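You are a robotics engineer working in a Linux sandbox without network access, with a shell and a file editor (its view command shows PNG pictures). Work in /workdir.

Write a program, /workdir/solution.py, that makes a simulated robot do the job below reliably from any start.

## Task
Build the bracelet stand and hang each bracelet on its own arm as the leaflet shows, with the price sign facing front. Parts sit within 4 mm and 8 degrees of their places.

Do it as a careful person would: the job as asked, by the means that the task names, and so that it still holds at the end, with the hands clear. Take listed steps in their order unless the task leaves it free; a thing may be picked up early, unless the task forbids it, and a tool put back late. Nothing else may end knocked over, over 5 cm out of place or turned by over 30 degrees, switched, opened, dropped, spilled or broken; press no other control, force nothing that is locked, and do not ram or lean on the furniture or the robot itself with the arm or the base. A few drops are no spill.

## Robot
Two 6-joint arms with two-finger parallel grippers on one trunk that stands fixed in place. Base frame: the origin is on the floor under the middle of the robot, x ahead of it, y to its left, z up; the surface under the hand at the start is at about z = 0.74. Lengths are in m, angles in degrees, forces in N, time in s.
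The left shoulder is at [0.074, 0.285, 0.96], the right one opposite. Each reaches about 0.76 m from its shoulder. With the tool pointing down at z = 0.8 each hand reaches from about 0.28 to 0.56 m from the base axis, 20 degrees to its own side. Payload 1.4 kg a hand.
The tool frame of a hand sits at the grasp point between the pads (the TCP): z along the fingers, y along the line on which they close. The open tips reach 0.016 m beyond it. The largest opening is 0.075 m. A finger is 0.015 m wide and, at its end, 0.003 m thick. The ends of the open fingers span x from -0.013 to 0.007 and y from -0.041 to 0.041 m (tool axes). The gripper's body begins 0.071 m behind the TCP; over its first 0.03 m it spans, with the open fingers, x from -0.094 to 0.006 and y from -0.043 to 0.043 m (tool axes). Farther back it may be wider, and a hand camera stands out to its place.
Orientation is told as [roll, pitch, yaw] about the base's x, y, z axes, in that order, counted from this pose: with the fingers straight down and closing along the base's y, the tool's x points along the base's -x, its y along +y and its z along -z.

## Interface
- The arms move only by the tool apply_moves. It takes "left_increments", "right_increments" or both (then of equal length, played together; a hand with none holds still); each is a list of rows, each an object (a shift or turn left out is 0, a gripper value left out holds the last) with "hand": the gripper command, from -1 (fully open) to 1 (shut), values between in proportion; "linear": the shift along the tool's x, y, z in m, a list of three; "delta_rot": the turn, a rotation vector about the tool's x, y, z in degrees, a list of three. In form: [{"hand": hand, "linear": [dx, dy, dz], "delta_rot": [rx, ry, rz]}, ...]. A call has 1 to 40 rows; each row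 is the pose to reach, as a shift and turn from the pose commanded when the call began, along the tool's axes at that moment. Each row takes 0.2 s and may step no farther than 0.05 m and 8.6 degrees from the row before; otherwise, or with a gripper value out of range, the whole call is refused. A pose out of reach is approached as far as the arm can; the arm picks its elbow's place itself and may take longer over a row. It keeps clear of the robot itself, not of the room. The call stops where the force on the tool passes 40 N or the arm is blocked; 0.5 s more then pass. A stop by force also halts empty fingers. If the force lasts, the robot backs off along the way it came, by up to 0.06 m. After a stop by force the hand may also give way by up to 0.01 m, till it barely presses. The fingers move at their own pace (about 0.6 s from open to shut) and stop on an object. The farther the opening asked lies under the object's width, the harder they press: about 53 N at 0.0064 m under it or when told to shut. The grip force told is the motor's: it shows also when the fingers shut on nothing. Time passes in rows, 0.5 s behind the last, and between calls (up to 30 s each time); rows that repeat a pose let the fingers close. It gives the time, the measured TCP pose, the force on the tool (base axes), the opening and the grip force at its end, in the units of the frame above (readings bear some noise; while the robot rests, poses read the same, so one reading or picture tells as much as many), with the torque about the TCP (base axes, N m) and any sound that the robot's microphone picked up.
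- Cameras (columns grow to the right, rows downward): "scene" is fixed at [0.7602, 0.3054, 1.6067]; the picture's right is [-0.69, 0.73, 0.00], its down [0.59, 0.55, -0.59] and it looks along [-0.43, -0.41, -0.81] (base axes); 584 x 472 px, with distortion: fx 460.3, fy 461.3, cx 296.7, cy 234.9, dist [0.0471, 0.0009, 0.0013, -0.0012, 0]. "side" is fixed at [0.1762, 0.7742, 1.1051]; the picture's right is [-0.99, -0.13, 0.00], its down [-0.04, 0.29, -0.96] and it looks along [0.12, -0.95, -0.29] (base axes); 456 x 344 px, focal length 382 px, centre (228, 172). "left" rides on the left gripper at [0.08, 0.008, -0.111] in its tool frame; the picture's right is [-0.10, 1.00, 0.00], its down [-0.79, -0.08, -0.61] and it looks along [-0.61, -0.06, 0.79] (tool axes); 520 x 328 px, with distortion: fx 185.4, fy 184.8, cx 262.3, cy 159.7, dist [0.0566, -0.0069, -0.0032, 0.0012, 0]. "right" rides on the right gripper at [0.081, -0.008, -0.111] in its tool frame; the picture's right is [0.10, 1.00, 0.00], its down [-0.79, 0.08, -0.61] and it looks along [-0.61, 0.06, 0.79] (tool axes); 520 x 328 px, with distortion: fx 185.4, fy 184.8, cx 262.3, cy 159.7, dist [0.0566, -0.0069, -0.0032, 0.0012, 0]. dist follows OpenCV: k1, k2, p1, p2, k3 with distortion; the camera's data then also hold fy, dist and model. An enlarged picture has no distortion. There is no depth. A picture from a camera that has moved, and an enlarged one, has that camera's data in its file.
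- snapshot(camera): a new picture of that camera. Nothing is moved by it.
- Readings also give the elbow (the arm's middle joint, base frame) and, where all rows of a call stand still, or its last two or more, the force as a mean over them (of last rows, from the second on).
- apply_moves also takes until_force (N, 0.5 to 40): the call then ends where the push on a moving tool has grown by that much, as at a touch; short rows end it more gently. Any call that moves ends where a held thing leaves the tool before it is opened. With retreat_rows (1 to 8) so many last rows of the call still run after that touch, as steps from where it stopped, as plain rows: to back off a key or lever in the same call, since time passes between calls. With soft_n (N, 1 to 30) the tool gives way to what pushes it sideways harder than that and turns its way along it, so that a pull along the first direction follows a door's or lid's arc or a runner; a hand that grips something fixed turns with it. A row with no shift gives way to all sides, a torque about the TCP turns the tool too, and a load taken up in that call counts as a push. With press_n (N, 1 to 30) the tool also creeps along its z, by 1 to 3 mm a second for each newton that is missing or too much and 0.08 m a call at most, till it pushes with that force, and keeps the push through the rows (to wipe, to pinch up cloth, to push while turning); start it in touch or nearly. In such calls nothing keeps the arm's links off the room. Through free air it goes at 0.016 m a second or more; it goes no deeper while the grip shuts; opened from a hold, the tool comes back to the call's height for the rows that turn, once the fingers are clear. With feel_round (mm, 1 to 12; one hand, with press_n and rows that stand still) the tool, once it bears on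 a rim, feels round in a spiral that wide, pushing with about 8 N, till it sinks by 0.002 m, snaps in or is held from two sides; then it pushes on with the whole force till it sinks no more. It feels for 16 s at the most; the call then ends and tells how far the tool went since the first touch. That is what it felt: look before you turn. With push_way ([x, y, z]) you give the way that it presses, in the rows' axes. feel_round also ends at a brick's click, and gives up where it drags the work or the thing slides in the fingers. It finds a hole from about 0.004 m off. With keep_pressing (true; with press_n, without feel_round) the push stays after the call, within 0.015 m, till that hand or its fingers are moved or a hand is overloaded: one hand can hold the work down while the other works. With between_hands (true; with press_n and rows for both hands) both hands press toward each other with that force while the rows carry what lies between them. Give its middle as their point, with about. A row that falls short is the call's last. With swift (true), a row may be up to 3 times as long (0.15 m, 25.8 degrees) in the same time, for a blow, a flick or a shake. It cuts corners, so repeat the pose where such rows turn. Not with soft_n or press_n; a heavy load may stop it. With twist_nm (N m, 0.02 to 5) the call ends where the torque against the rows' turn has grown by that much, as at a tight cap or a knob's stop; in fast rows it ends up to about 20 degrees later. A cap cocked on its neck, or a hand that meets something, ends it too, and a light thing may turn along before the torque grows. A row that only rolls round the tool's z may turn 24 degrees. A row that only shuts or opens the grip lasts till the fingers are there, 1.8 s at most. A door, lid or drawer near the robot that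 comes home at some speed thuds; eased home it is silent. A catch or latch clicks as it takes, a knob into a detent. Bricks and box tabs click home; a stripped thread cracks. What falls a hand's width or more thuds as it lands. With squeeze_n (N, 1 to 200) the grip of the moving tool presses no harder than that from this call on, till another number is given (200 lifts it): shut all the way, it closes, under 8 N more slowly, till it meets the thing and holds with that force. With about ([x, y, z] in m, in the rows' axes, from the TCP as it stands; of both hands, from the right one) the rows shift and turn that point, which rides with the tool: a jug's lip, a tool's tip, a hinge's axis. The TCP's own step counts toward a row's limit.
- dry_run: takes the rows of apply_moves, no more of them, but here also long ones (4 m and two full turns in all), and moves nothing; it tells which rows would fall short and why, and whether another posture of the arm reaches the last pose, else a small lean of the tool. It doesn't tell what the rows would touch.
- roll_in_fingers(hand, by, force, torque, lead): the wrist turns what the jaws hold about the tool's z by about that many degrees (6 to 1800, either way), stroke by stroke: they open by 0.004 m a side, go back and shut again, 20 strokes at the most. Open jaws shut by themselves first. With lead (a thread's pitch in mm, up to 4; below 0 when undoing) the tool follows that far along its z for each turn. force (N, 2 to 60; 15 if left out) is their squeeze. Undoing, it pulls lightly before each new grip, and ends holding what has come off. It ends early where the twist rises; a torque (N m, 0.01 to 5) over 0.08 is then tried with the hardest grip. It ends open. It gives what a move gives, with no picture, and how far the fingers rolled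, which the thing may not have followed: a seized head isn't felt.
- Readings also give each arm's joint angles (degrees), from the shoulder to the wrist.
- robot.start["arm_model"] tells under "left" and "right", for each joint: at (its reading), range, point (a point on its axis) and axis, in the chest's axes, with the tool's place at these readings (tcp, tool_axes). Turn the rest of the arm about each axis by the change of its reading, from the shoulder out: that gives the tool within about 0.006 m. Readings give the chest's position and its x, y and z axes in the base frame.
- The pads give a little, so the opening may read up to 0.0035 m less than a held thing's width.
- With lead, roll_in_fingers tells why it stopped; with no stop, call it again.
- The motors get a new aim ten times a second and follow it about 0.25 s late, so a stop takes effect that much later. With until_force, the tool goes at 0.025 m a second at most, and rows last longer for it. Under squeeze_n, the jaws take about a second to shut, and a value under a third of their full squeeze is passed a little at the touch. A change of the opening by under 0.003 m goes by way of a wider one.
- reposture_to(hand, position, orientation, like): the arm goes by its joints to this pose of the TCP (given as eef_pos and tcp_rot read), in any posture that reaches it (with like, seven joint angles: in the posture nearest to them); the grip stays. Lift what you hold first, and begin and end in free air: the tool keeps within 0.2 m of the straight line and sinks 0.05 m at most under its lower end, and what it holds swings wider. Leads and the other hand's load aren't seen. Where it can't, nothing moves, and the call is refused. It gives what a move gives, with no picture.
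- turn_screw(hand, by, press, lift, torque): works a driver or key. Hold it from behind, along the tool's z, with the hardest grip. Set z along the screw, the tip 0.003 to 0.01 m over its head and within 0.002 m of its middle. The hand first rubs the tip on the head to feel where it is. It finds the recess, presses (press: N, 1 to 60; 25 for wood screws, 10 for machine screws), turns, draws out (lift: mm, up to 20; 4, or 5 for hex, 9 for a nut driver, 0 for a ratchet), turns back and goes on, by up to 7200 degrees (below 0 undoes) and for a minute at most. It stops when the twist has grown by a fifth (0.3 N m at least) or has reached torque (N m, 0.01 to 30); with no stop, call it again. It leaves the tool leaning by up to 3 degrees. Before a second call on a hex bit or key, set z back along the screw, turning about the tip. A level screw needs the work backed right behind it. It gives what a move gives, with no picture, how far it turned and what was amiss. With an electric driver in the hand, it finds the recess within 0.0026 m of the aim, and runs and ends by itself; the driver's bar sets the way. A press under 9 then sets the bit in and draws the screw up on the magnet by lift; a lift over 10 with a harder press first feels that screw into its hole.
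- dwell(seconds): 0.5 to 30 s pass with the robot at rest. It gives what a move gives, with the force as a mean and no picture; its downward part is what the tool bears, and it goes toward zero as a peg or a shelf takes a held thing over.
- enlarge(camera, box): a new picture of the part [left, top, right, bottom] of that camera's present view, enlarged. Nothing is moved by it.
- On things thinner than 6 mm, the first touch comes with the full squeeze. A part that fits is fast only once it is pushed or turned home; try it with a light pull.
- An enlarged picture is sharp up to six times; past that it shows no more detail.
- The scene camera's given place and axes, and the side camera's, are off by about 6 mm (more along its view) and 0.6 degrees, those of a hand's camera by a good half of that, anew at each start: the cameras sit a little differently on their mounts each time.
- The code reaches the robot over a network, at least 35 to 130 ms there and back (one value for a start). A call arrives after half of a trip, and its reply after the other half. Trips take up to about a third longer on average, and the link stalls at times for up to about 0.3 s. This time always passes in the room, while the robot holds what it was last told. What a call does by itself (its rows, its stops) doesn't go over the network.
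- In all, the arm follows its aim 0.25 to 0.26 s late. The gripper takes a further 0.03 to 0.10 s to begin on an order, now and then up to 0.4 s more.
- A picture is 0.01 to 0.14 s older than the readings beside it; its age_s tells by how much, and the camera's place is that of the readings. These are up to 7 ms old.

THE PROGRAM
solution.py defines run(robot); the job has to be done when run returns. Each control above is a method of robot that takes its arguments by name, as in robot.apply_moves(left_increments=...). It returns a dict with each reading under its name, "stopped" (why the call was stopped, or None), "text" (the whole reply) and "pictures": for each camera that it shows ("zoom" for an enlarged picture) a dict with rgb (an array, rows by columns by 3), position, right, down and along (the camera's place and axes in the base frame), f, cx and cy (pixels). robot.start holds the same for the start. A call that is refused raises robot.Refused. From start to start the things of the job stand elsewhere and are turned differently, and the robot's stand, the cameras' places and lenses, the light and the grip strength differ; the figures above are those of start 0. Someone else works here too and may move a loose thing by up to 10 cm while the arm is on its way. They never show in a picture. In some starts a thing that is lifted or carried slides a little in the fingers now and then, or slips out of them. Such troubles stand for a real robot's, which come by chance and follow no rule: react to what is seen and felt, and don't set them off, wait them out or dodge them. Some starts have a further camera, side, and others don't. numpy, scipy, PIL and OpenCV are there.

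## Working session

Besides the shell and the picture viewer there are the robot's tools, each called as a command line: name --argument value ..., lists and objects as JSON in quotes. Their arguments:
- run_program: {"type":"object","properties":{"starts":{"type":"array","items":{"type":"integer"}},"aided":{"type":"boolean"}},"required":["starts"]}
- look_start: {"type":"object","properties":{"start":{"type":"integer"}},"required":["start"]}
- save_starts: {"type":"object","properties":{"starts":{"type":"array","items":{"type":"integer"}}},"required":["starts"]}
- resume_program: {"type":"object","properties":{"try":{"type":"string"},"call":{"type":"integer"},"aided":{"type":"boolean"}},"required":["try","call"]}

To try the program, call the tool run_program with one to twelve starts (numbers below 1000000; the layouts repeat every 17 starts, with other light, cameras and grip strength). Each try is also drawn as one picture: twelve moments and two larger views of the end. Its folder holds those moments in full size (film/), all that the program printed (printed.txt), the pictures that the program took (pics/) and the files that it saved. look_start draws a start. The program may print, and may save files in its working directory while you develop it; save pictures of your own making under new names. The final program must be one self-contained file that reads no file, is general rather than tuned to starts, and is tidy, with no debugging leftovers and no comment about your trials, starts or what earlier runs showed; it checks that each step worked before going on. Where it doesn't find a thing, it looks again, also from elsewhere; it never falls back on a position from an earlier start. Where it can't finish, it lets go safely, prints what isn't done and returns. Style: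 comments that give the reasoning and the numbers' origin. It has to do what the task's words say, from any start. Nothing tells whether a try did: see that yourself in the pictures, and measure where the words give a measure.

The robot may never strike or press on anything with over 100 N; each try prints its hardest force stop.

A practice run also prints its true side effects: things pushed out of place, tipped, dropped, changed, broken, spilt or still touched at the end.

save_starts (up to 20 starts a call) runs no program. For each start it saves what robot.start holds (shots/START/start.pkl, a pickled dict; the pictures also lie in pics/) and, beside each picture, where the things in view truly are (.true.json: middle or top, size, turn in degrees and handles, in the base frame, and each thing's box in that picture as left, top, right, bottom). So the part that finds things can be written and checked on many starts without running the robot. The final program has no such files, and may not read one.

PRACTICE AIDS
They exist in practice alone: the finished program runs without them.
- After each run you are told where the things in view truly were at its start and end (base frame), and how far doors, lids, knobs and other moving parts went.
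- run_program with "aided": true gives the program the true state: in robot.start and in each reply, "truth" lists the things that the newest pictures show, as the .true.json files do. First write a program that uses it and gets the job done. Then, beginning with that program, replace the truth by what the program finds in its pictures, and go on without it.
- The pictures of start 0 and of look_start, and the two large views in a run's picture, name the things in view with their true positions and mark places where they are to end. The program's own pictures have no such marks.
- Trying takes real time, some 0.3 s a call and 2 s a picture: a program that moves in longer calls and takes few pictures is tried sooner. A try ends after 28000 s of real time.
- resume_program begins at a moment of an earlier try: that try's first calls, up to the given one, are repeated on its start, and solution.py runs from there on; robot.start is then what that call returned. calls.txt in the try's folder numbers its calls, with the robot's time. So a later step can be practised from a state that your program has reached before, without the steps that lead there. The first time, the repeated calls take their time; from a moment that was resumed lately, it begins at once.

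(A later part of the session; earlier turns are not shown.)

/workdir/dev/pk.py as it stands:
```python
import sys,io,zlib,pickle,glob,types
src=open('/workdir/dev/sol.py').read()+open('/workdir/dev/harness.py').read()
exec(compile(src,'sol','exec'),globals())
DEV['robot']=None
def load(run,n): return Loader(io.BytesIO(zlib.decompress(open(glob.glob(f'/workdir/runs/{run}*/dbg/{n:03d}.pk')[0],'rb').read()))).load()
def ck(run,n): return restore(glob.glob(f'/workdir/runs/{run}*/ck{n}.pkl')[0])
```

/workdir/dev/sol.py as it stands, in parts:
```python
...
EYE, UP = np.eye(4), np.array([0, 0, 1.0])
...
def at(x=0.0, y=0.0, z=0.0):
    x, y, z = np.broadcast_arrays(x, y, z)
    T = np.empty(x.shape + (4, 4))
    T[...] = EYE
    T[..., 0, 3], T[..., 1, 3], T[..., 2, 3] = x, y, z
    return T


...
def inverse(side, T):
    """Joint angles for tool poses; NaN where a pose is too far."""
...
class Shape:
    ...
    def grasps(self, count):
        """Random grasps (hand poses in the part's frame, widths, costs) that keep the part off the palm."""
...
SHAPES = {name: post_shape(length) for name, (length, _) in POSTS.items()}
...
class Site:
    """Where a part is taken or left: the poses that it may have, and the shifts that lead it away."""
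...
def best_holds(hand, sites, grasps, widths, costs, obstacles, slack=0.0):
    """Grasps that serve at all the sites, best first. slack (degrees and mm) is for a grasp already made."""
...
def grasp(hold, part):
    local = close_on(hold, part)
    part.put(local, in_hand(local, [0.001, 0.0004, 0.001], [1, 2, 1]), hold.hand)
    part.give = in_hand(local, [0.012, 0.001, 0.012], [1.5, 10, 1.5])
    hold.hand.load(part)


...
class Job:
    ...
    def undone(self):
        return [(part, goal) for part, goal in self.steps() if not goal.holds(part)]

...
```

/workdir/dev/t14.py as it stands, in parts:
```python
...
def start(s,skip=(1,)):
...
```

```bash
cd /workdir/dev; export OMP_NUM_THREADS=1 OPENBLAS_NUM_THREADS=1; cat > t47.py <<'EOF'
from pk import *
job,*m=ck('027_start24',162); part,goal=job.undone()[0]; W=job.world
obstacles = [(SHAPES["trunk"], EYE)] + [(b.shape, b.pose) for b in W.bodies if b is not part]
for dx in (-.005,0,.005,.012):
  here=Site(at(dx)@part.pose, [(0, 0, 0.015), (0, 0, 0.032)]); t=time.time()
  G=part.shape.grasps(60000)
  for h in W.arms:
    f=best_holds(h,[here],*G,obstacles)
    print(dx,h.name,len(f),['%.1f'%x.cost for x in f[:5]], *([inverse(h.side,f[0].poses[0]@f[0].grasp),f[0].grasp[:3,3]*1e3,f[0].grasp[:3,2]*100] if f else []),'%.1fs'%(time.time()-t))
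print(robot_model:=pickle.load(open('/workdir/shots/0/start.pkl','rb'))['arm_model']['left'])
EOF
python t47.py
```

```text
-0.005 left 0 [] 0.6s
-0.005 right 0 [] 0.9s
0 left 0 [] 0.6s
0 right 0 [] 0.8s
0.005 left 0 [] 0.6s
0.005 right 0 [] 0.8s
0.012 left 0 [] 0.6s
0.012 right 0 [] 0.9s
{'at': [47.24, 22.84, 0.0, 80.94, 76.05, 90.56, 46.4], 'range': [[-148.0, 173.0], [-88.0, 118.0], [0.0, 0.0], [2.0, 175.0], [-88.0, 88.0], [2.0, 178.0], [-118.0, 118.0]], 'point': [[0.06, 0.3, -0.0409], [0.0736, 0.2853, 0.0], [0.0736, 0.2853, 0.0], [0.1431, 0.2101, 0.2433], [0.3144, 0.0249, 0.2433], [0.3414, -0.0043, 0.1694], [0.3149, 0.0249, 0.134]], 'axis': [[0.0, 0.0, -1.0], [0.7342, 0.6789, 0.0], [0.0, 0.0, 0.0], [0.7342, 0.6789, 0.0], [0.7342, 0.6789, 0.0], [0.6789, -0.7342, 0.0031], [-0.0093, -0.0044, 0.9999]], 'slides': [False, False, False, False, False, False, False], 'tcp': [0.2721, 0.0261, 0.0026], 'tool_axes': [[-0.9999, 0.0147, -0.0093], [0.0146, 0.9999, 0.0045], [0.0093, 0.0044, -0.9999]]}
```

```bash
cd /workdir; grep -n -E "^pick|^plug|^take_over|RECOVER|DONE|^set_down|^drag|^hang" runs/027_start18/log.txt | cut -c1-140; grep -n "RECOVER 266" -A75 runs/027_start18/log.txt | grep -v nudge | cut -c1-170
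```

```text
22:pick c37 t91 cpu11 left cost 0.0 at [32.6  0.  53.7] short post
30:plug c47 t125 cpu12 left cost 0.0 at [30.3  0.5 52.3] short post
70:DONE short post 40 [ 0.1  0.   0.1 -0.1  0.2  0.1]
72:pick c77 t184 cpu13 right cost 0.0 at [47.8  0.  72.3] medium post
82:plug c90 t217 cpu13 right cost 0.0 at [45.7  0.6 71.8] medium post
286:DONE medium post 175 [ 0.1  0.3 -0.3 -0.1  0.2 -0.1]
288:pick c252 t547 cpu17 right cost 0.8 at [90.8  0.  96.6] tall post
299:RECOVER 266 the rack was lifted with the tall post
303:pick c293 t662 cpu20 right cost 0.2 at [ 72.3   0.  124. ] tall post
313:plug c305 t688 cpu20 right cost 0.0 at [ 72.9  -0.3 123.2] tall post
488:RECOVER 451 the tall post does not enter its joint
491:plug c466 t1040 cpu27 right cost 0.0 at [ 73.1   0.  125.5] tall post
515:DONE tall post 21 [-0.   0.2  0.6  0.2  0.  -0.2]
519:pick c487 t1089 cpu170 left cost 1.6 at [0.5 0.  8.4] bar
527:plug c499 t1154 cpu170 left cost 0.9 at [-3.6  0.2  5.1] bar
560:DONE bar 40 [-0.1 -0.  -0.3 -0.1 -0.3 -0.2]
562:pick c527 t1213 cpu172 left cost 1.6 at [-0.1  0.   8.8] bar
570:plug c538 t1241 cpu172 left cost 0.8 at [-0.3 -0.1  9. ] bar
611:DONE bar 46 [-0.1  0.1 -0.2 -0.2 -0.3 -0.1]
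613:pick c573 t1318 cpu174 left cost 2.6 at [ 39.1  -0.  -17.7] bar
621:plug c584 t1346 cpu174 left cost 0.0 at [ 39.7  -0.  -18.9] bar
642:DONE bar 31 [-0.   0.1 -0.1  0.1 -0.2  0.5]
644:pick c604 t1388 cpu176 left cost 2.9 at [36.   0.  53.6] cone
652:plug c616 t1422 cpu176 left cost 0.7 at [38.1  0.9 53.7] cone
720:DONE cone 71 [-0.1  0.2 -0.2  0.   0.  -0. ]
722:pick c675 t1547 cpu178 right cost 3.2 at [12.5 -0.  53. ] sign
730:plug c686 t1573 cpu179 right cost 2.2 at [11.5  0.2 51. ] sign
1050:RECOVER 959 the sign does not enter its joint
1054:plug c960 t2073 cpu187 right cost 2.1 at [10.   0.3 47.1] sign
299:RECOVER 266 the rack was lifted with the tall post
300-checkpoint 266 t 583.9
301-   seek rack 0.95 [ 611.7 -246.2  739.9] True
302-checkpoint 293 t 662.5
303-pick c293 t662 cpu20 right cost 0.2 at [ 72.3   0.  124. ] tall post
304-  p62 c295 right f191 tall post True 0.98/0.90/91 moved 2.2/1.0 +1/1
305-  p63 c297 right f272 tall post True 1.00/1.00/228 moved 2.4/0.5 +1/1
306-  slide c298 miss [-0.   0.4 -1.6] 0.3 deg Fz 1 w 37.6 
307-  p64 c299 right f237 tall post True 1.00/1.00/147 moved 0.3/0.1 +1/1
308-  slide c300 miss [ 0.5 -0.  -0.3] 0.2 deg Fz 0 w 37.6 
309-  slide c302 miss [ 2.1 -0.   4.3] 0.4 deg Fz -0 w 23.4 kg 0.53
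310-   along 0.79 0.52
311-  slide c304 miss [ 3.7 -0.1  3.9] 0.4 deg Fz 0 w 23.4 kg 0.33
312-  p65 c305 right f208 tall post True 1.00/1.00/110 moved 0.3/0.2 
313-plug c305 t688 cpu20 right cost 0.0 at [ 72.9  -0.3 123.2] tall post
314-  p66 c308 right f208 tall post True 0.98/0.88/107 moved 0.3/0.3 +1/1
315-  p67 c309 right f191 base True 0.99/0.96/93 moved 0.9/0.2; tall post True 0.97/0.87/101 moved 0.1/0.2 +1/1
316-  p68 c311 right f1049 tall post True 0.97/0.93/269 moved 0.5/0.5; base True 0.91/0.72/214 moved 5.4/0.3 +1/1
317-  p69 c312 scene f2574 tall post False 0.00/0.00/0 moved 1.1/0.2; base True 0.95/0.85/202 moved 1.0/0.2 +1/1
318-go_and_see c312 t702 cpu21 left tall post base
319-  p70 c314 left f191  +3/3
320-  p71 c315 left f814 tall post True 0.71/0.43/341 moved 0.5/0.3; base True 0.92/0.88/165 moved 0.3/0.1 +0/1
321-   doubt 0.27
322-   offset [ 3.  -3.8 34.9]
330-  p72 c323 right f1017 tall post True 0.97/0.93/214 moved 0.1/0.2; base True 0.92/0.76/192 moved 2.0/0.2 +1/1
331-   doubt 0.29
332-   offset [ 2.8 -5.7 29.7]
336-   lowered [ 1.7 -1.3 21.8]
337-  slide c328 miss [1.3 1.8 4.8] 0.6 deg Fz -1 w 23.4 kg 0.43
338-   wiggled [ 1.9 -1.1 21.6]
339-  p73 c330 right f1017 tall post True 0.98/0.96/215 moved 0.6/0.2; base True 0.96/0.92/192 moved 0.5/0.0 +1/1
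340-  p74 c331 left f815 tall post True 0.75/0.52/361 moved 1.7/0.4; base True 0.93/0.90/153 moved 1.1/0.2 +0/1
341-   doubt 0.27
342-   offset [ 4.3 -4.1 29.3]
349-   lowered [ 1.  -1.4 20.8]
350-  slide c339 miss [2.6 2.7 5.6] 0.6 deg Fz -0 w 23.4 kg 0.44
351-   wiggled [ 2.9 -2.4 21.4]
352-  p75 c341 right f1017 tall post True 0.97/0.92/214 moved 0.4/0.2; base True 0.94/0.81/195 moved 0.7/0.1 +1/1
353-  p76 c342 left f813 tall post True 0.76/0.47/342 moved 0.7/0.4; base True 0.95/0.92/154 moved 0.6/0.1 +0/1
354-   doubt 0.27
355-   offset [ 4.9 -5.  29.3]
359-   lowered [ 1.1 -1.5 21.3]
360-  slide c347 miss [5.7 3.6 5.4] 1.1 deg Fz 1 w 23.4 kg 0.45
361-   wiggled [ 3.9 -5.4 21.8]
362-  p77 c349 right f1050 tall post True 0.98/0.94/215 moved 0.3/0.1; base True 0.94/0.85/216 moved 3.8/0.2 +1/1
363-  p78 c350 left f813 tall post True 0.74/0.41/318 moved 1.1/0.1; base True 0.97/0.95/170 moved 0.9/0.1 +0/1
364-   doubt 0.26
365-   offset [ 5.2 -8.3 31.3]
374-  p79 c359 right f976 tall post True 0.98/0.94/212 moved 0.4/0.1; base False 0.00/0.00/0 moved 0.4/0.0 +0/1
```

```bash
cd /workdir; wc -l src/*.py; ls dev runs | head -150
```

```text
   218 src/a_geometry.py
   333 src/b_shapes.py
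   490 src/c_world.py
   164 src/d_finding.py
   291 src/e_moving.py
   141 src/f_looking.py
   225 src/g_planning.py
   300 src/h_skills.py
   264 src/i_job.py
  2426 total
dev:
__pycache__
build.py
col.pkl
dbg.py
dims.py
dm.py
ed.py
err14.pkl
exp1.py
exp2.py
exp3.py
exp4.py
exp5.py
exp6.py
exp7.py
fake.py
feas.py
harness.py
ins.py
kin.py
mk.sh
mon.sh
mont.py
old_h_job.txt
pk.py
sol.py
t1.py
t10.py
t11.py
t12.py
t13.py
t14.py
t15.py
t16.py
t17.py
t18.py
t19.py
t2.py
t20.py
t21.py
t22.py
t23.py
t24.py
t25.py
t26.py
t27.py
t28.py
t29.py
t3.py
t30.py
t31.py
t32.py
t33.py
t34.py
t35.py
t36.py
t37.py
t38.py
t39.py
t4.py
t40.py
t41.py
t42.py
t43.py
t44.py
t45.py
t46.py
t47.py
t5.py
t6.py
t7.py
t8.py
t9.py
truths.py
vis.py

runs:
002_start1
003_start2
004_start9
005_start14
006_start0
007_start0
008_start0
008_start1
008_start10
008_start11
008_start2
008_start3
008_start4
008_start5
008_start6
008_start7
008_start8
008_start9
009_start12
009_start13
009_start14
009_start15
009_start16
011_start34
012_start3
013_start3
014_start3
015_start3
016_start4
017_start4
018_start3
018_start4
019_start10
019_start3
019_start4
019_start9
020_start3
020_start9
021_start3
021_start4
021_start9
022_start2
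022_start4
022_start9
023_start2
023_start9
024_start4
025_start0
025_start3
025_start4
025_start9
026_start0
026_start3
026_start4
026_start9
027_start17
027_start18
027_start19
027_start22
027_start23
027_start24
027_start25
027_start26
027_start27
027_start28
```

```bash
cd /workdir; cat src/a_geometry.py src/b_shapes.py
```

```text
"""Builds the bracelet stand and hangs the bracelets as its leaflet shows.

The arms know their own place only to some millimetres and degrees, and the joints of the stand leave
0.3 mm of play a side, so everything is done by sight:
  * One Kalman filter holds the poses of all things, the arms' joint errors and the cameras' mounts.
    Every picture corrects it by matching the edges of the things' known shapes.
  * A planner samples grasps that suit both the picking and the placing, and passes a part from hand
    to hand where no single grasp does.
  * The motion layer takes the joints' friction out of small moves.
Lengths are in metres and angles in degrees; only twists (shift, turn) hold radians.
"""
from collections import namedtuple
from contextlib import suppress
from functools import cached_property
from itertools import islice

import cv2
import numpy as np
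from scipy.linalg import eigh
from scipy.ndimage import gaussian_filter1d, maximum_filter
from scipy.spatial import ConvexHull
from scipy.spatial.distance import cdist
from scipy.spatial.transform import Rotation

TABLE = 0.74
EYE, UP = np.eye(4), np.array([0, 0, 1.0])
RANDOM = np.random.default_rng(0)
norm, uniform, choice = np.linalg.norm, RANDOM.uniform, RANDOM.choice


class Trouble(Exception):
    """A step did not work. The job looks at how things stand and tries again."""


# ---------------------------------------------------------------------------------------------- poses
# A pose is a 4x4 matrix. These helpers also take arrays and then give stacks of poses.

def at(x=0.0, y=0.0, z=0.0):
    x, y, z = np.broadcast_arrays(x, y, z)
    T = np.empty(x.shape + (4, 4))
    T[...] = EYE
    T[..., 0, 3], T[..., 1, 3], T[..., 2, 3] = x, y, z
    return T


def turn(axis, degrees):
    a = np.radians(degrees)
    i, j = (axis + 1) % 3, (axis + 2) % 3
    T = at(np.zeros(np.shape(a)))
    T[..., i, i] = T[..., j, j] = np.cos(a)
    T[..., j, i] = np.sin(a)
    T[..., i, j] = -np.sin(a)
    return T


def rx(degrees):
    return turn(0, degrees)


def ry(degrees):
    return turn(1, degrees)


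def rz(degrees):
    return turn(2, degrees)


def inv(T):
    U = np.zeros(T.shape)
    U[..., :3, :3] = T[..., :3, :3].swapaxes(-1, -2)
    U[..., :3, 3:] = -U[..., :3, :3] @ T[..., :3, 3:]
    U[..., 3, 3] = 1
    return U


def apply(T, points):
    return np.asarray(points) @ T[..., :3, :3].swapaxes(-1, -2) + T[..., None, :3, 3]


def chain(*sets):
    """All products of one pose from each set."""
    out = EYE[None]
    for s in sets:
        out = (out[:, None] @ np.reshape(s, (1, -1, 4, 4))).reshape(-1, 4, 4)
    return out


def from_twist(v):
    T = at(*v[:3])
    T[:3, :3] = cv2.Rodrigues(np.array(v[3:], float))[0]
    return T


def to_twist(T):
    return np.r_[T[:3, 3], Rotation.from_matrix(T[:3, :3]).as_rotvec()]


def adjoint(T):
    """Carries a twist from the axes of T into those of its parent."""
    A = np.zeros((6, 6))
    A[:3, :3] = A[3:, 3:] = T[:3, :3]
    A[:3, 3:] = np.cross(T[:3, 3], T[:3, :3].T).T
    return A


def gap(A, B):
    """Distance and angle between two poses."""
    cos = ((A[..., :3, :3] * B[..., :3, :3]).sum((-1, -2)) - 1) / 2
    return norm(A[..., :3, 3] - B[..., :3, 3], axis=-1), np.degrees(np.arccos(np.clip(cos, -1, 1)))


def line(A, B, step):
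    """Poses along the straight way from A (left out) to B."""
    v = to_twist(inv(A) @ B)
    n = int(max(norm(v[:3]), 0.2 * norm(v[3:])) / step) + 1
    return np.array([A @ from_twist(v * i / n) for i in range(1, n + 1)])


def spread(shift, degrees):
    """Covariance of a twist; each argument is one standard deviation or three."""
    return np.diag(np.r_[shift * np.ones(3), np.radians(degrees) * np.ones(3)] ** 2)


DOWN = ry(180)


def tool(x, y, z, yaw=0.0, tilt=0.0):
    """Tool pose with the fingers tilted from straight down toward the heading yaw."""
    return at(x, y, z) @ rz(yaw) @ ry(-np.asarray(tilt)) @ DOWN


# ----------------------------------------------------------------------------------------- kinematics
# Link lengths and ranges are those of robot.start["arm_model"]. The joints are yaw, shoulder, elbow,
# wrist pitch, wrist swing and roll, counted alike for both arms.

SIDES = {"left": 1, "right": -1}
UPPER_ARM, FOREARM, FOREARM_BEND = 0.264, np.hypot(0.245, 0.06), np.degrees(np.arctan2(0.06, 0.245))
WRIST, TCP = 0.074, np.array([0.044, 0.0, 0.1663])
# The elbow is kept from its stretched position and the swing from the wrist's singular one.
LOW = np.array([-115, -86, 27, -85, -76, -115.0])
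HIGH = np.array([115, 115, 172, 85, 76, 115.0])
JOINT_AXES = np.array([[0, 0, 1], [0, 1, 0], [0, 1, 0], [0, 1, 0], [-1, 0, 0], [0, 0, -1.0]])


def links(side, q):
    """The frames behind each of the six joints, and the tool's."""
    q = np.moveaxis(q, -1, 0)
    frames = [at(0.06, 0.3 * side, 0.96) @ rz(q[0])]
    for step in (at(0.02) @ ry(q[1]), at(z=UPPER_ARM) @ ry(q[2] - 90), at(0.245, 0, 0.06) @ ry(q[3] - 90),
                 at(z=-WRIST) @ rx(-q[4]), rz(-q[5]), DOWN @ at(*TCP)):
        frames.append(frames[-1] @ step)
    return frames


def forward(side, q):
    return links(side, q)[-1]


def inverse(side, T):
    """Joint angles for tool poses; NaN where a pose is too far."""
    R = T[..., :3, :3]
    w = T[..., :3, 3] - R @ TCP - [0.06, 0.3 * side, 0.96]
    yaw = np.arctan2(w[..., 1], w[..., 0])
    outward = np.stack([np.cos(yaw), np.sin(yaw), 0 * yaw], -1)
    across = np.stack([-np.sin(yaw), np.cos(yaw), 0 * yaw], -1)
    tilt = np.arctan2((R[..., 2] * outward).sum(-1), -R[..., 2, 2])
    swing = -np.arcsin(np.clip((R[..., 2] * across).sum(-1), -1, 1))
    roll = np.arctan2((R[..., 0] * across).sum(-1), (R[..., 1] * across).sum(-1))
    r = np.hypot(w[..., 0], w[..., 1]) - 0.02 - WRIST * np.sin(tilt)
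    h = w[..., 2] + WRIST * np.cos(tilt)
    cos = (r * r + h * h - UPPER_ARM ** 2 - FOREARM ** 2) / (2 * UPPER_ARM * FOREARM)
    bend = np.arccos(np.where(abs(cos) <= 1, cos, np.nan))
    shoulder = np.arctan2(r, h) - np.arctan2(FOREARM * np.sin(bend), UPPER_ARM + FOREARM * cos)
    elbow = bend + np.radians(FOREARM_BEND)
    return np.degrees(np.stack([yaw, shoulder, elbow, np.pi - tilt - shoulder - elbow, swing, roll], -1))


def headroom(q):
    """Degrees left to the nearest end of a joint's range."""
    return np.nan_to_num(np.minimum(q - LOW, HIGH - q).min(-1), nan=-99)


def jacobian(side, q):
    """Twists of the six joints in the base frame, per radian, as columns."""
    frames = np.array(links(side, q)[:6])
    axes = (frames[:, :3, :3] @ JOINT_AXES[..., None])[..., 0]
    return np.c_[np.cross(frames[:, :3, 3], axes), axes].T


# Balls (x, y, z, radius) that fill the arm, by link. The sizes were measured in pictures of the robot.
ARM_BALLS = {
    1: [(0, 0, z, 0.042) for z in (0.07, 0.12, 0.17, 0.22)],
    2: [(0, 0, 0, 0.048), (0.05, 0, 0.05, 0.042), (0.1, 0, 0.06, 0.038), (0.15, 0, 0.06, 0.038),
        (0.2, 0, 0.06, 0.038), (0.245, 0, 0.06, 0.044)],
    3: [(0.04, 0, -0.03, 0.04), (0.05, 0, -0.074, 0.034), (0.078, 0, -0.074, 0.036), (0, 0, -0.074, 0.034)],
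    6: [(-0.044, 0, -0.11, 0.033), (-0.044, 0, -0.14, 0.033), (-0.08, 0, -0.098, 0.02),  # motors
        (0.088, 0, -0.121, 0.027), (0.05, 0, -0.126, 0.014), (0.025, 0, -0.128, 0.013),  # camera and its rod
        (0.0, 0, -0.13, 0.013)]
       + [(x, y, -0.077, 0.016) for x in (-0.082, -0.057, -0.032, -0.007) for y in (-0.03, 0, 0.03)]
       + [(x, 0, -0.066, 0.011) for x in (-0.036, -0.02, -0.004)],
}
# A finger is a triangular plate that thickens toward its root; y counts outward from its pad.
FINGER_BALLS = np.array([(x, y, z, r) for z, y, r, xs in (
    (0.0135, 0.001, 0.0027, (-0.002, 0.0045)), (0.007, 0.002, 0.004, (-0.009, -0.003, 0.0032)),
    (-0.001, 0.004, 0.005, (-0.016, -0.007, 0.002)), (-0.011, 0.007, 0.007, (-0.024, -0.012, 0.0)),
    (-0.024, 0.010, 0.0095, (-0.038, -0.02, -0.003)), (-0.04, 0.014, 0.012, (-0.062, -0.044, -0.025, -0.006)),
    (-0.06, 0.02, 0.017, (-0.047, -0.028, -0.009)), (-0.056, 0.014, 0.013, (-0.091, -0.07))) for x in xs])
RADII = np.r_[[b[3] for balls in ARM_BALLS.values() for b in balls], FINGER_BALLS[:, 3], FINGER_BALLS[:, 3]]
FINGERS = slice(-2 * len(FINGER_BALLS), None)
HAND = slice(FINGERS.start - len(ARM_BALLS[6]), None)
PALM = slice(HAND.start, FINGERS.start)
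FULL_OPEN = 0.075


def arm_balls(side, q, opening):
    frames = links(side, q)
    fingers = [apply(frames[6] @ at(y=s * opening / 2), FINGER_BALLS[:, :3] * [1, s, 1]) for s in (1, -1)]
    return np.concatenate([apply(frames[k], np.array(b)[:, :3]) for k, b in ARM_BALLS.items()] + fingers, -2)


# --------------------------------------------------------------------------------------------- shapes

class Solid:
    """A convex piece of a thing. For collisions it counts as its box, or as a drum about an axis."""

    def __init__(self, corners, paint=None, axis=None):
        self.corners = V = np.asarray(corners, float)
        self.paint, self.axis, self.pieces = paint, axis, [V]
        self.middle, self.half = (V.max(0) + V.min(0)) / 2, (V.max(0) - V.min(0)) / 2
        hull = ConvexHull(V)
        normals = hull.equations[:, :3]
        edges = np.array([(face[k - 1], face[k - 2], f, g) for f, face in enumerate(hull.simplices)
                          for k, g in enumerate(hull.neighbors[f]) if g > f and normals[f] @ normals[g] < 1 - 1e-7])
        self.edges = np.stack([V[edges[:, 0]], V[edges[:, 1]], np.tile(V.mean(0), (len(edges), 1))], 1)
        self.normals = normals[edges[:, 2:]]
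        self.crease = self.normals.prod(1).sum(1) < 0.5
        self.planes = np.unique(hull.equations.round(7), axis=0)

    def keep_edges(self, keep):
        self.edges, self.normals, self.crease = self.edges[keep], self.normals[keep], self.crease[keep]

    def interior(self):
        """Random points well inside."""
        points = RANDOM.dirichlet(np.full(len(self.corners), 1.5 / len(self.corners)), 600) @ self.corners
        depth = -(points @ self.planes[:, :3].T + self.planes[:, 3]).max(1)
        return points[depth > min(0.0045, depth.max() / 2)]

    def outline(self, eye):
        """The edges that show from the eye: the silhouette and the sharp creases."""
        facing = ((eye - self.edges[:, :1]) * self.normals).sum(2) > 0
        return self.edges[(facing[:, 0] != facing[:, 1]) | (self.crease & facing[:, 0])]

    def hides(self, points, eye, grow):
        depth = points @ self.planes[:, :3].T + self.planes[:, 3] - grow
        slope = (eye - points) @ self.planes[:, :3].T
        cross = -depth / np.where(slope == 0, 1e-12, slope)
        return np.where(slope < 0, cross, 0).max(1) < np.where(slope >= 0, cross, 1).min(1)

    def distance(self, points):
        d = abs(points - self.middle)
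        if self.axis is None:
            d -= self.half
        else:
            a = self.axis
            d = np.stack([np.hypot(d[:, a - 1], d[:, a - 2]) - self.half[a - 1], d[:, a] - self.half[a]], 1)
        return norm(np.maximum(d, 0), axis=1) + np.minimum(d.max(1), 0)


def behind_balls(points, eye, centres, radii):
    """Whether a ball lies between each point and the eye."""
    rays, centres = points - eye, centres - eye
    lengths = norm(rays, axis=1, keepdims=True)
    along = (rays / lengths) @ centres.T
    chord = radii ** 2 - (centres ** 2).sum(1) + along ** 2
    return ((chord > 0) & (along > 0) & (along - np.sqrt(abs(chord)) < lengths)).any(1)


class Beads:
    """A bracelet: a ring of beads about the y axis."""
    COUNT, CIRCLE, BEAD = 17, 0.0332, 0.0058

    def __init__(self, paint):
        self.paint = paint
        self.centres = (ry(np.arange(self.COUNT) * 360 / self.COUNT) @ at(z=self.CIRCLE))[:, :3, 3]
        self.corners = np.vstack([self.centres * (1 + self.BEAD / self.CIRCLE) + [0, s * self.BEAD, 0] for s in (-1, 1)])
        self.pieces = self.centres[:, None] + self.BEAD * np.vstack([np.eye(3), -np.eye(3)])

    def interior(self):
        return self.centres

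    def outline(self, eye):
        u = np.cross(eye - self.centres, [0.3, 0.5, 0.8])
        v = np.cross(eye - self.centres, u)
        a = np.linspace(0, 2 * np.pi, 25)[:, None, None]
        rim = self.centres + self.BEAD * (np.cos(a) * u / norm(u, axis=1)[:, None]
                                          + np.sin(a) * v / norm(v, axis=1)[:, None])
        edges = np.stack([rim[:-1], rim[1:], 0 * rim[1:] + self.centres], 2).reshape(-1, 3, 3)
        # One bead hardly shows against another.
        return edges[~self.hides(2 * edges[:, 0] - eye, eye, -0.0002)]

    def hides(self, points, eye, grow):
        return behind_balls(points, eye, self.centres, self.BEAD + grow)

    def distance(self, points):
        return np.hypot(np.hypot(points[:, 0], points[:, 2]) - self.CIRCLE, points[:, 1]) - self.BEAD


def rectangle(width, depth, z, x=0.0, y=0.0):
    return [(x + i * width / 2, y + j * depth / 2, z) for i, j in ((1, 1), (-1, 1), (-1, -1), (1, -1))]


def circle(radius, z, x=0.0, y=0.0):
    a = np.arange(28) * 2 * np.pi / 28
    return list(zip(x + 1.004 * radius * np.cos(a), y + 1.004 * radius * np.sin(a), z + 0 * a))


def box(width, depth, bottom, top, paint=None, x=0.0, y=0.0):
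    return Solid(rectangle(width, depth, bottom, x, y) + rectangle(width, depth, top, x, y), paint)


def lathed(profile, paint, axis=2):
    return Solid(np.roll(sum((circle(r, z) for r, z in profile), []), axis - 2, 1), paint, axis)


class Shape:
    """What a kind of thing looks like, how it may lie and, for a part, how it can be held.

    marks: outlines of holes, counter-clockwise seen from outside.
    rests: its poses on a level surface, the one in which it is laid out first.
    turns: the turns that leave it the same.
    balls: (x, y, z, radius) that fill it, to keep it clear of things while it is carried.
    draw: a function that draws random grasps as families of (hand poses, width, costs).
    weight: in N, as the arm's sag tells it.
    """

    def __init__(self, solids, marks=(), rests=(EYE,), turns=(EYE,), balls=(), draw=None, weight=0.1):
        self.solids, self.rests, self.turns, self.weight = solids, np.array(rests), np.array(turns), weight
        self.marks, self.balls, self.draw = [np.array(m) for m in marks], np.array(balls), draw
        self.corners = np.vstack([s.corners for s in solids])
        self.middle = (self.corners.max(0) + self.corners.min(0)) / 2
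        self.radius = norm(self.corners - self.middle, axis=1).max()

    def outline(self, eye):
        """Rows of (start, end, a point inside) for the edges that may show from the eye."""
        edges = [s.outline(eye) for s in self.solids]
        edges += [np.stack([m, np.roll(m, 1, 0), 0 * m + m.mean(0)], 1) for m in self.marks
                  if np.cross(m[1] - m[0], m[2] - m[1]) @ (eye - m[0]) > 0]
        return np.vstack(edges)

    def hides(self, points, eye, grow=-2e-4):
        """Whether the shape, grown by so much, lies between each point and the eye."""
        hidden = np.zeros(len(points), bool)
        near = np.flatnonzero(behind_balls(points, eye, self.middle[None], self.radius + abs(grow)))
        for solid in self.solids if len(near) else ():
            hidden[near] |= solid.hides(points[near], eye, grow)
        return hidden

    def distance(self, points):
        return np.min([s.distance(points.reshape(-1, 3)) for s in self.solids], 0).reshape(points.shape[:-1])

    @cached_property
    def spots(self):
        """Some twenty points (paint, place) spread through the shape."""
        spots = [(s.paint, p) for s in self.solids for p in s.interior()]
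        places, chosen = np.array([p for _, p in spots]), [0]
        while len(chosen) < 20:
            chosen.append(cdist(places, places[chosen]).min(1).argmax())
        return [spots[i] for i in chosen]

    def grasps(self, count):
        """Random grasps (hand poses in the part's frame, widths, costs) that keep the part off the palm."""
        families = self.draw(count)
        poses = np.vstack([f[0] for f in families])
        widths, costs = (np.concatenate([f[k] * np.ones(len(f[0])) for f in families]) for k in (1, 2))
        palm = np.array(ARM_BALLS[6])
        free = (self.distance(apply(poses, palm[:, :3])) - palm[:, 3]).min(1) > 0.006
        return poses[free], widths[free], costs[free]


TIP = 0.016


def pinch(T, depth=0.009):
    """Grasps that close along the y of T on its origin, the tips reaching depth past it along -z."""
    return T @ DOWN @ at(0.001, 0, depth - TIP)


def around(step):
    return np.arange(-180.0, 180, step)


# All sizes below were measured by fitting the shapes to enlarged pictures.
TENON, BASE_TOP, BAR_HALF = 0.018, 0.026, 0.0165


def post_shape(length):
    def tenon(end, inward):
        return Solid(rectangle(0.011, 0.011, end) + rectangle(0.014, 0.014, end + inward * 0.0015)
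                     + rectangle(0.014, 0.014, end + inward * TENON), "wood")

    def draw(n):
        spot = at(z=uniform(0.029, length - 0.029, n))
        return [(pinch(spot @ rz(choice(around(90), n)) @ ry(uniform(-180, 180, n)), 0.011), 0.024, 0.0)]

    return Shape([box(0.0236, 0.0236, TENON, length - TENON, "wood"), tenon(0, 1), tenon(length, -1)],
                 rests=[EYE, at(-length / 2, 0, 0.012) @ ry(90)],
                 turns=chain([EYE, at(z=length) @ rx(180)], rz(around(90))), draw=draw, weight=5.6 * (length - 0.023),
                 balls=[(0, 0, z, 0.015) for z in np.linspace(0.012, length - 0.012, int(length / 0.015))])


def bar_shape():
    def draw(n):
        # The block's flat sides set the bar straight in the hand and take a push best; the farther out on
        # an arm, the more easily the bar pivots between the pads.
        m = n // 4
        on_block = pinch(at(z=0.002) @ rz(choice([0, 180], m)) @ ry(uniform(-50, 50, m) + choice([0, 0, 180], m)))
        x, depth = uniform(0.026, 0.075, n) * choice([-1, 1], n), uniform(0.003, 0.01, n)
        on_arm = pinch(at(x) @ rx(uniform(-1, 1, n) * choice([60, 180], n)) @ rz(choice([0, 180], n))
                       @ ry(uniform(-70, 70, n)), depth)
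        # The finger's plate must not reach over the block, which stands out from the linen.
        corners = apply(inv(on_arm) @ at(np.sign(x) * 0.014), [(0, y, z) for y in (-0.0165, 0.0165)
                                                                 for z in (-0.0165, 0.0165)])
        ok = ~((corners[..., 0] < 0.009) & (corners[..., 2] < 0.018)
               & (corners[..., 0] > corners[..., 2] - 0.023)).any(1)
        return [(on_block, 0.033, 0.0), (on_arm[ok], 0.031, (0.4 + 15 * abs(x) + 0.003 / depth)[ok])]

    arms = [lathed([(0.0155, s * 0.014), (0.0155, s * 0.083), (0.0146, s * 0.0851), (0.0125, s * 0.086)], "linen", 0)
            for s in (-1, 1)]
    return Shape([box(0.028, 0.033, -BAR_HALF, BAR_HALF, "wood")] + arms,
                 rests=[at(z=BAR_HALF)], turns=rz([0, 180]), draw=draw, weight=0.7,
                 balls=[(x, 0, 0, 0.018) for x in np.linspace(-0.074, 0.074, 11)] + [(0, 0, 0, 0.023)])


def cone_shape():
    def draw(n):
        # The collar gives the pads a line to bear on, the taper hardly more than a point.
        def at_height(z):
            return pinch(at(z=z) @ rz(uniform(-180, 180, n // 2)) @ ry(uniform(-140, 140, n // 2)))
        z = uniform(0.038, 0.06, n // 2)
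        return [(at_height(0.0245), 0.028, 0.0), (at_height(z), 0.035 - 0.33 * z, 30 * z)]

    return Shape([lathed([(0.014, 0.012), (0.014, 0.024)], "wood"),
                  lathed([(0.0125, 0.024), (0.0047, 0.0705), (0.0035, 0.0717)], "linen"),
                  lathed([(0.004, 0), (0.005, 0.001), (0.005, 0.012)], "wood")],
                 rests=[EYE, at(-0.03, 0, 0.0185) @ ry(101)], turns=rz(around(12)), draw=draw,
                 balls=[(0, 0, z, r) for z, r in ((0.005, 0.006), (0.019, 0.015), (0.036, 0.012), (0.05, 0.009),
                                                   (0.064, 0.008))])


def sign_shape():
    def draw(n):
        # Held by its faces only, since a card buckles when squeezed edge to edge. Its play in the rack
        # and the soft wrist let it be taken somewhat askew, which gains reach.
        x, askew = uniform(-0.027, 0.027, n), uniform(-12, 12, n) * choice([0, 0, 1], n)
        spot = at(x, 0, uniform(0.025, 0.041, n)) @ rx(askew)
        return [(pinch(spot @ rz(choice([0, 180], n)) @ ry(uniform(-180, 180, n))), 0.003,
                 25 * abs(x) + abs(askew) / 3)]

    return Shape([box(0.07, 0.003, 0, 0.05, "linen")], draw=draw,
                 rests=[EYE, at(0, -0.025, 0.0015) @ rx(-90), at(0, 0.025, 0.0015) @ rx(90)],
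                 balls=[(x, 0, z, 0.007) for x in np.linspace(-0.03, 0.03, 6) for z in np.linspace(0.005, 0.045, 4)])


def bracelet_shape(colour):
    beads = Beads(colour)
    steps = around(360 / Beads.COUNT)

    def draw(n):
        # Two neighbouring beads are pinched. The more nearly that is along the ring's axis, the more of the
        # hole is left to the bar; a ring that lies flat is pinched across, and only just past the beads' middle.
        between = ry(choice(steps, n) + 180 / Beads.COUNT) @ at(z=Beads.CIRCLE)
        lean, roll = uniform(-55, 55, n), uniform(-1, 1, n) * choice([0, 40, 60, 110], n)
        poses = pinch(between @ rx(roll) @ rz(choice([0, 180], n)) @ ry(lean), np.where(abs(roll) < 60, 0.007, 0.004))
        fingers = [apply(poses @ at(y=s * Beads.BEAD), FINGER_BALLS[:, :3] * [1, s, 1]).reshape(-1, 3) for s in (1, -1)]
        ok = np.min([beads.distance(f).reshape(n, -1) - FINGER_BALLS[:, 3] for f in fingers], (0, 2)) > -0.0025
        return [(poses[ok], 0.011, ((lean / 50) ** 2 + (roll / 50) ** 2)[ok])]

    return Shape([beads], rests=[at(z=0.046), at(z=Beads.BEAD) @ rx(90)], turns=chain(rz([0, 180]), ry(steps)),
                 balls=np.c_[beads.centres, np.full(Beads.COUNT, 0.006)], draw=draw, weight=0.35)


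# The stand's frame has its front toward -y, so +x is the right in the leaflet's pictures.
POSTS = {"short post": (0.0895, -0.046), "medium post": (0.1445, 0.029), "tall post": (0.1995, 0.104)}
CONE_HOLE, SIGN_SLOT, SIGN_DEPTH = (0.055, -0.109), (-0.045, -0.109), 0.01
# The rack's holes, as the poses of what stands in them.
RACK_SEATS = {"cone": [at(0.065, -0.068, 0.012)], "sign": [at(-0.04, -0.068, 0.024 - SIGN_DEPTH)],
              **{post: at([-0.07, 0, 0.07], 0, 0.024 - TENON) for post in POSTS}}
# Where the leaflet hangs each bracelet, in the order of its steps 5 and 6: post and place along the bar.
BRACELETS = {"pink": ("tall post", 0.052), "blue": ("tall post", -0.052),
             "black": ("medium post", 0.052), "green": ("medium post", -0.052),
             "orange": ("short post", 0.052), "red": ("short post", -0.052)}

FINGERTIP = Solid([(x, y, 0.0155) for x in (0.0059, -0.0051) for y in (0, 0.003)]
                  + [(0.0049, 0, -0.0165), (-0.0321, 0, -0.0165), (0.0049, 0.0095, -0.0165)])
FINGERTIP.crease[:] = False

# Where the base meets the table its edges are lost in shadow, so they are not matched.
SLAB = box(0.2, 0.26, 0, BASE_TOP, "wood")
SLAB.keep_edges(SLAB.edges[:, :2, 2].max(1) > 0)

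SHAPES = {name: post_shape(length) for name, (length, _) in POSTS.items()}
SHAPES.update({colour: bracelet_shape(colour) for colour in BRACELETS})
SHAPES.update(
    bar=bar_shape(), cone=cone_shape(), sign=sign_shape(),
    base=Shape([SLAB],
               [rectangle(0.0146, 0.0146, BASE_TOP, 0, y) for _, y in POSTS.values()]
               + [circle(0.0054, BASE_TOP, *CONE_HOLE), rectangle(0.0712, 0.0042, BASE_TOP, *SIGN_SLOT)]),
    rack=Shape([box(0.22, 0.117, 0, 0.024, "dark", y=-0.033)],
               [rectangle(0.015, 0.015, 0.024), circle(0.0055, 0.024, 0.065, -0.068)]),
    # The part of a holder that one bracelet stands in.
    slot=Shape([box(0.072, 0.05, 0, 0.006, "tray")]
               + [box(0.072, 0.0037, 0.006, 0.029, "tray", y=y) for y in (-0.0085, 0.0085)]),
    carton=Shape([box(0.1, 0.175, 0, 0.09, "tray")]),
    # The leaflet is an A3 sheet that leans back from its lower edge.
    leaflet=Shape([Solid(apply(ry(-60), rectangle(0.297, 0.42, 0, 0.152) + rectangle(0.297, 0.42, -0.002, 0.152)),
                         "linen")]),
    fingertip=Shape([FINGERTIP]),
    # A finger and the palm, in the tool's frame, with the finger's pad at y = 0.
    finger=Shape([FINGERTIP,
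                  Solid([(x, y, z) for z, back, thick in ((-0.016, -0.034, 0.012), (-0.055, -0.1, 0.03))
                         for x in (0.007, back) for y in (0, thick)]),
                  box(0.051, 0.075, -0.072, -0.057, x=-0.02, y=-0.003)]),
    palm=Shape([box(0.1, 0.086, -0.087, -0.068, x=-0.044), box(0.06, 0.06, -0.2, -0.087, x=-0.044)]),
    # The robot's own crossbar and mast.
    trunk=Shape([box(0.234, 0.9, 0.805, 0.868, x=0.042), box(0.07, 0.07, 0.868, 1.8, x=-0.047)]
                + [box(0.08, 0.08, 0.868, 0.93, x=0.06, y=y) for y in (-0.3, 0.3)]))


def clearance(points, radii, obstacles, floor=TABLE, far=0.03):
    """Least gap, up to far, between each set of balls and the floor or any (shape, pose) obstacle."""
    room = np.minimum(points[..., 2] - floor - radii, far)
    low, high = points.min((0, 1)), points.max((0, 1))
    for shape, T in obstacles:
        middle = T[:3, :3] @ shape.middle + T[:3, 3]
        if norm(middle - np.clip(middle, low, high)) > shape.radius + 0.05 + far:
            continue
        offset = points - middle
        near = np.einsum("ijk,ijk->ij", offset, offset) < (shape.radius + far + radii) ** 2
        if near.any():
            gaps = shape.distance(apply(inv(T), points[near])) - np.broadcast_to(radii, near.shape)[near]
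            room[near] = np.minimum(room[near], gaps)
    return room.min(1)


def arm_room(points, obstacles, floor=TABLE):
    """Least gap that the balls of an arm keep from the obstacles, and its hand from its own upper arm."""
    elbow = points[:, 4:5]
    down = (points[:, :1] - elbow) / norm(points[:, :1] - elbow, axis=2, keepdims=True)
    offset = points[:, HAND] - elbow
    offset -= np.clip((offset * down).sum(2, keepdims=True), 0, UPPER_ARM) * down
    return np.minimum(clearance(points, RADII, obstacles, floor), (norm(offset, axis=2) - RADII[HAND]).min(1) - RADII[0])
```

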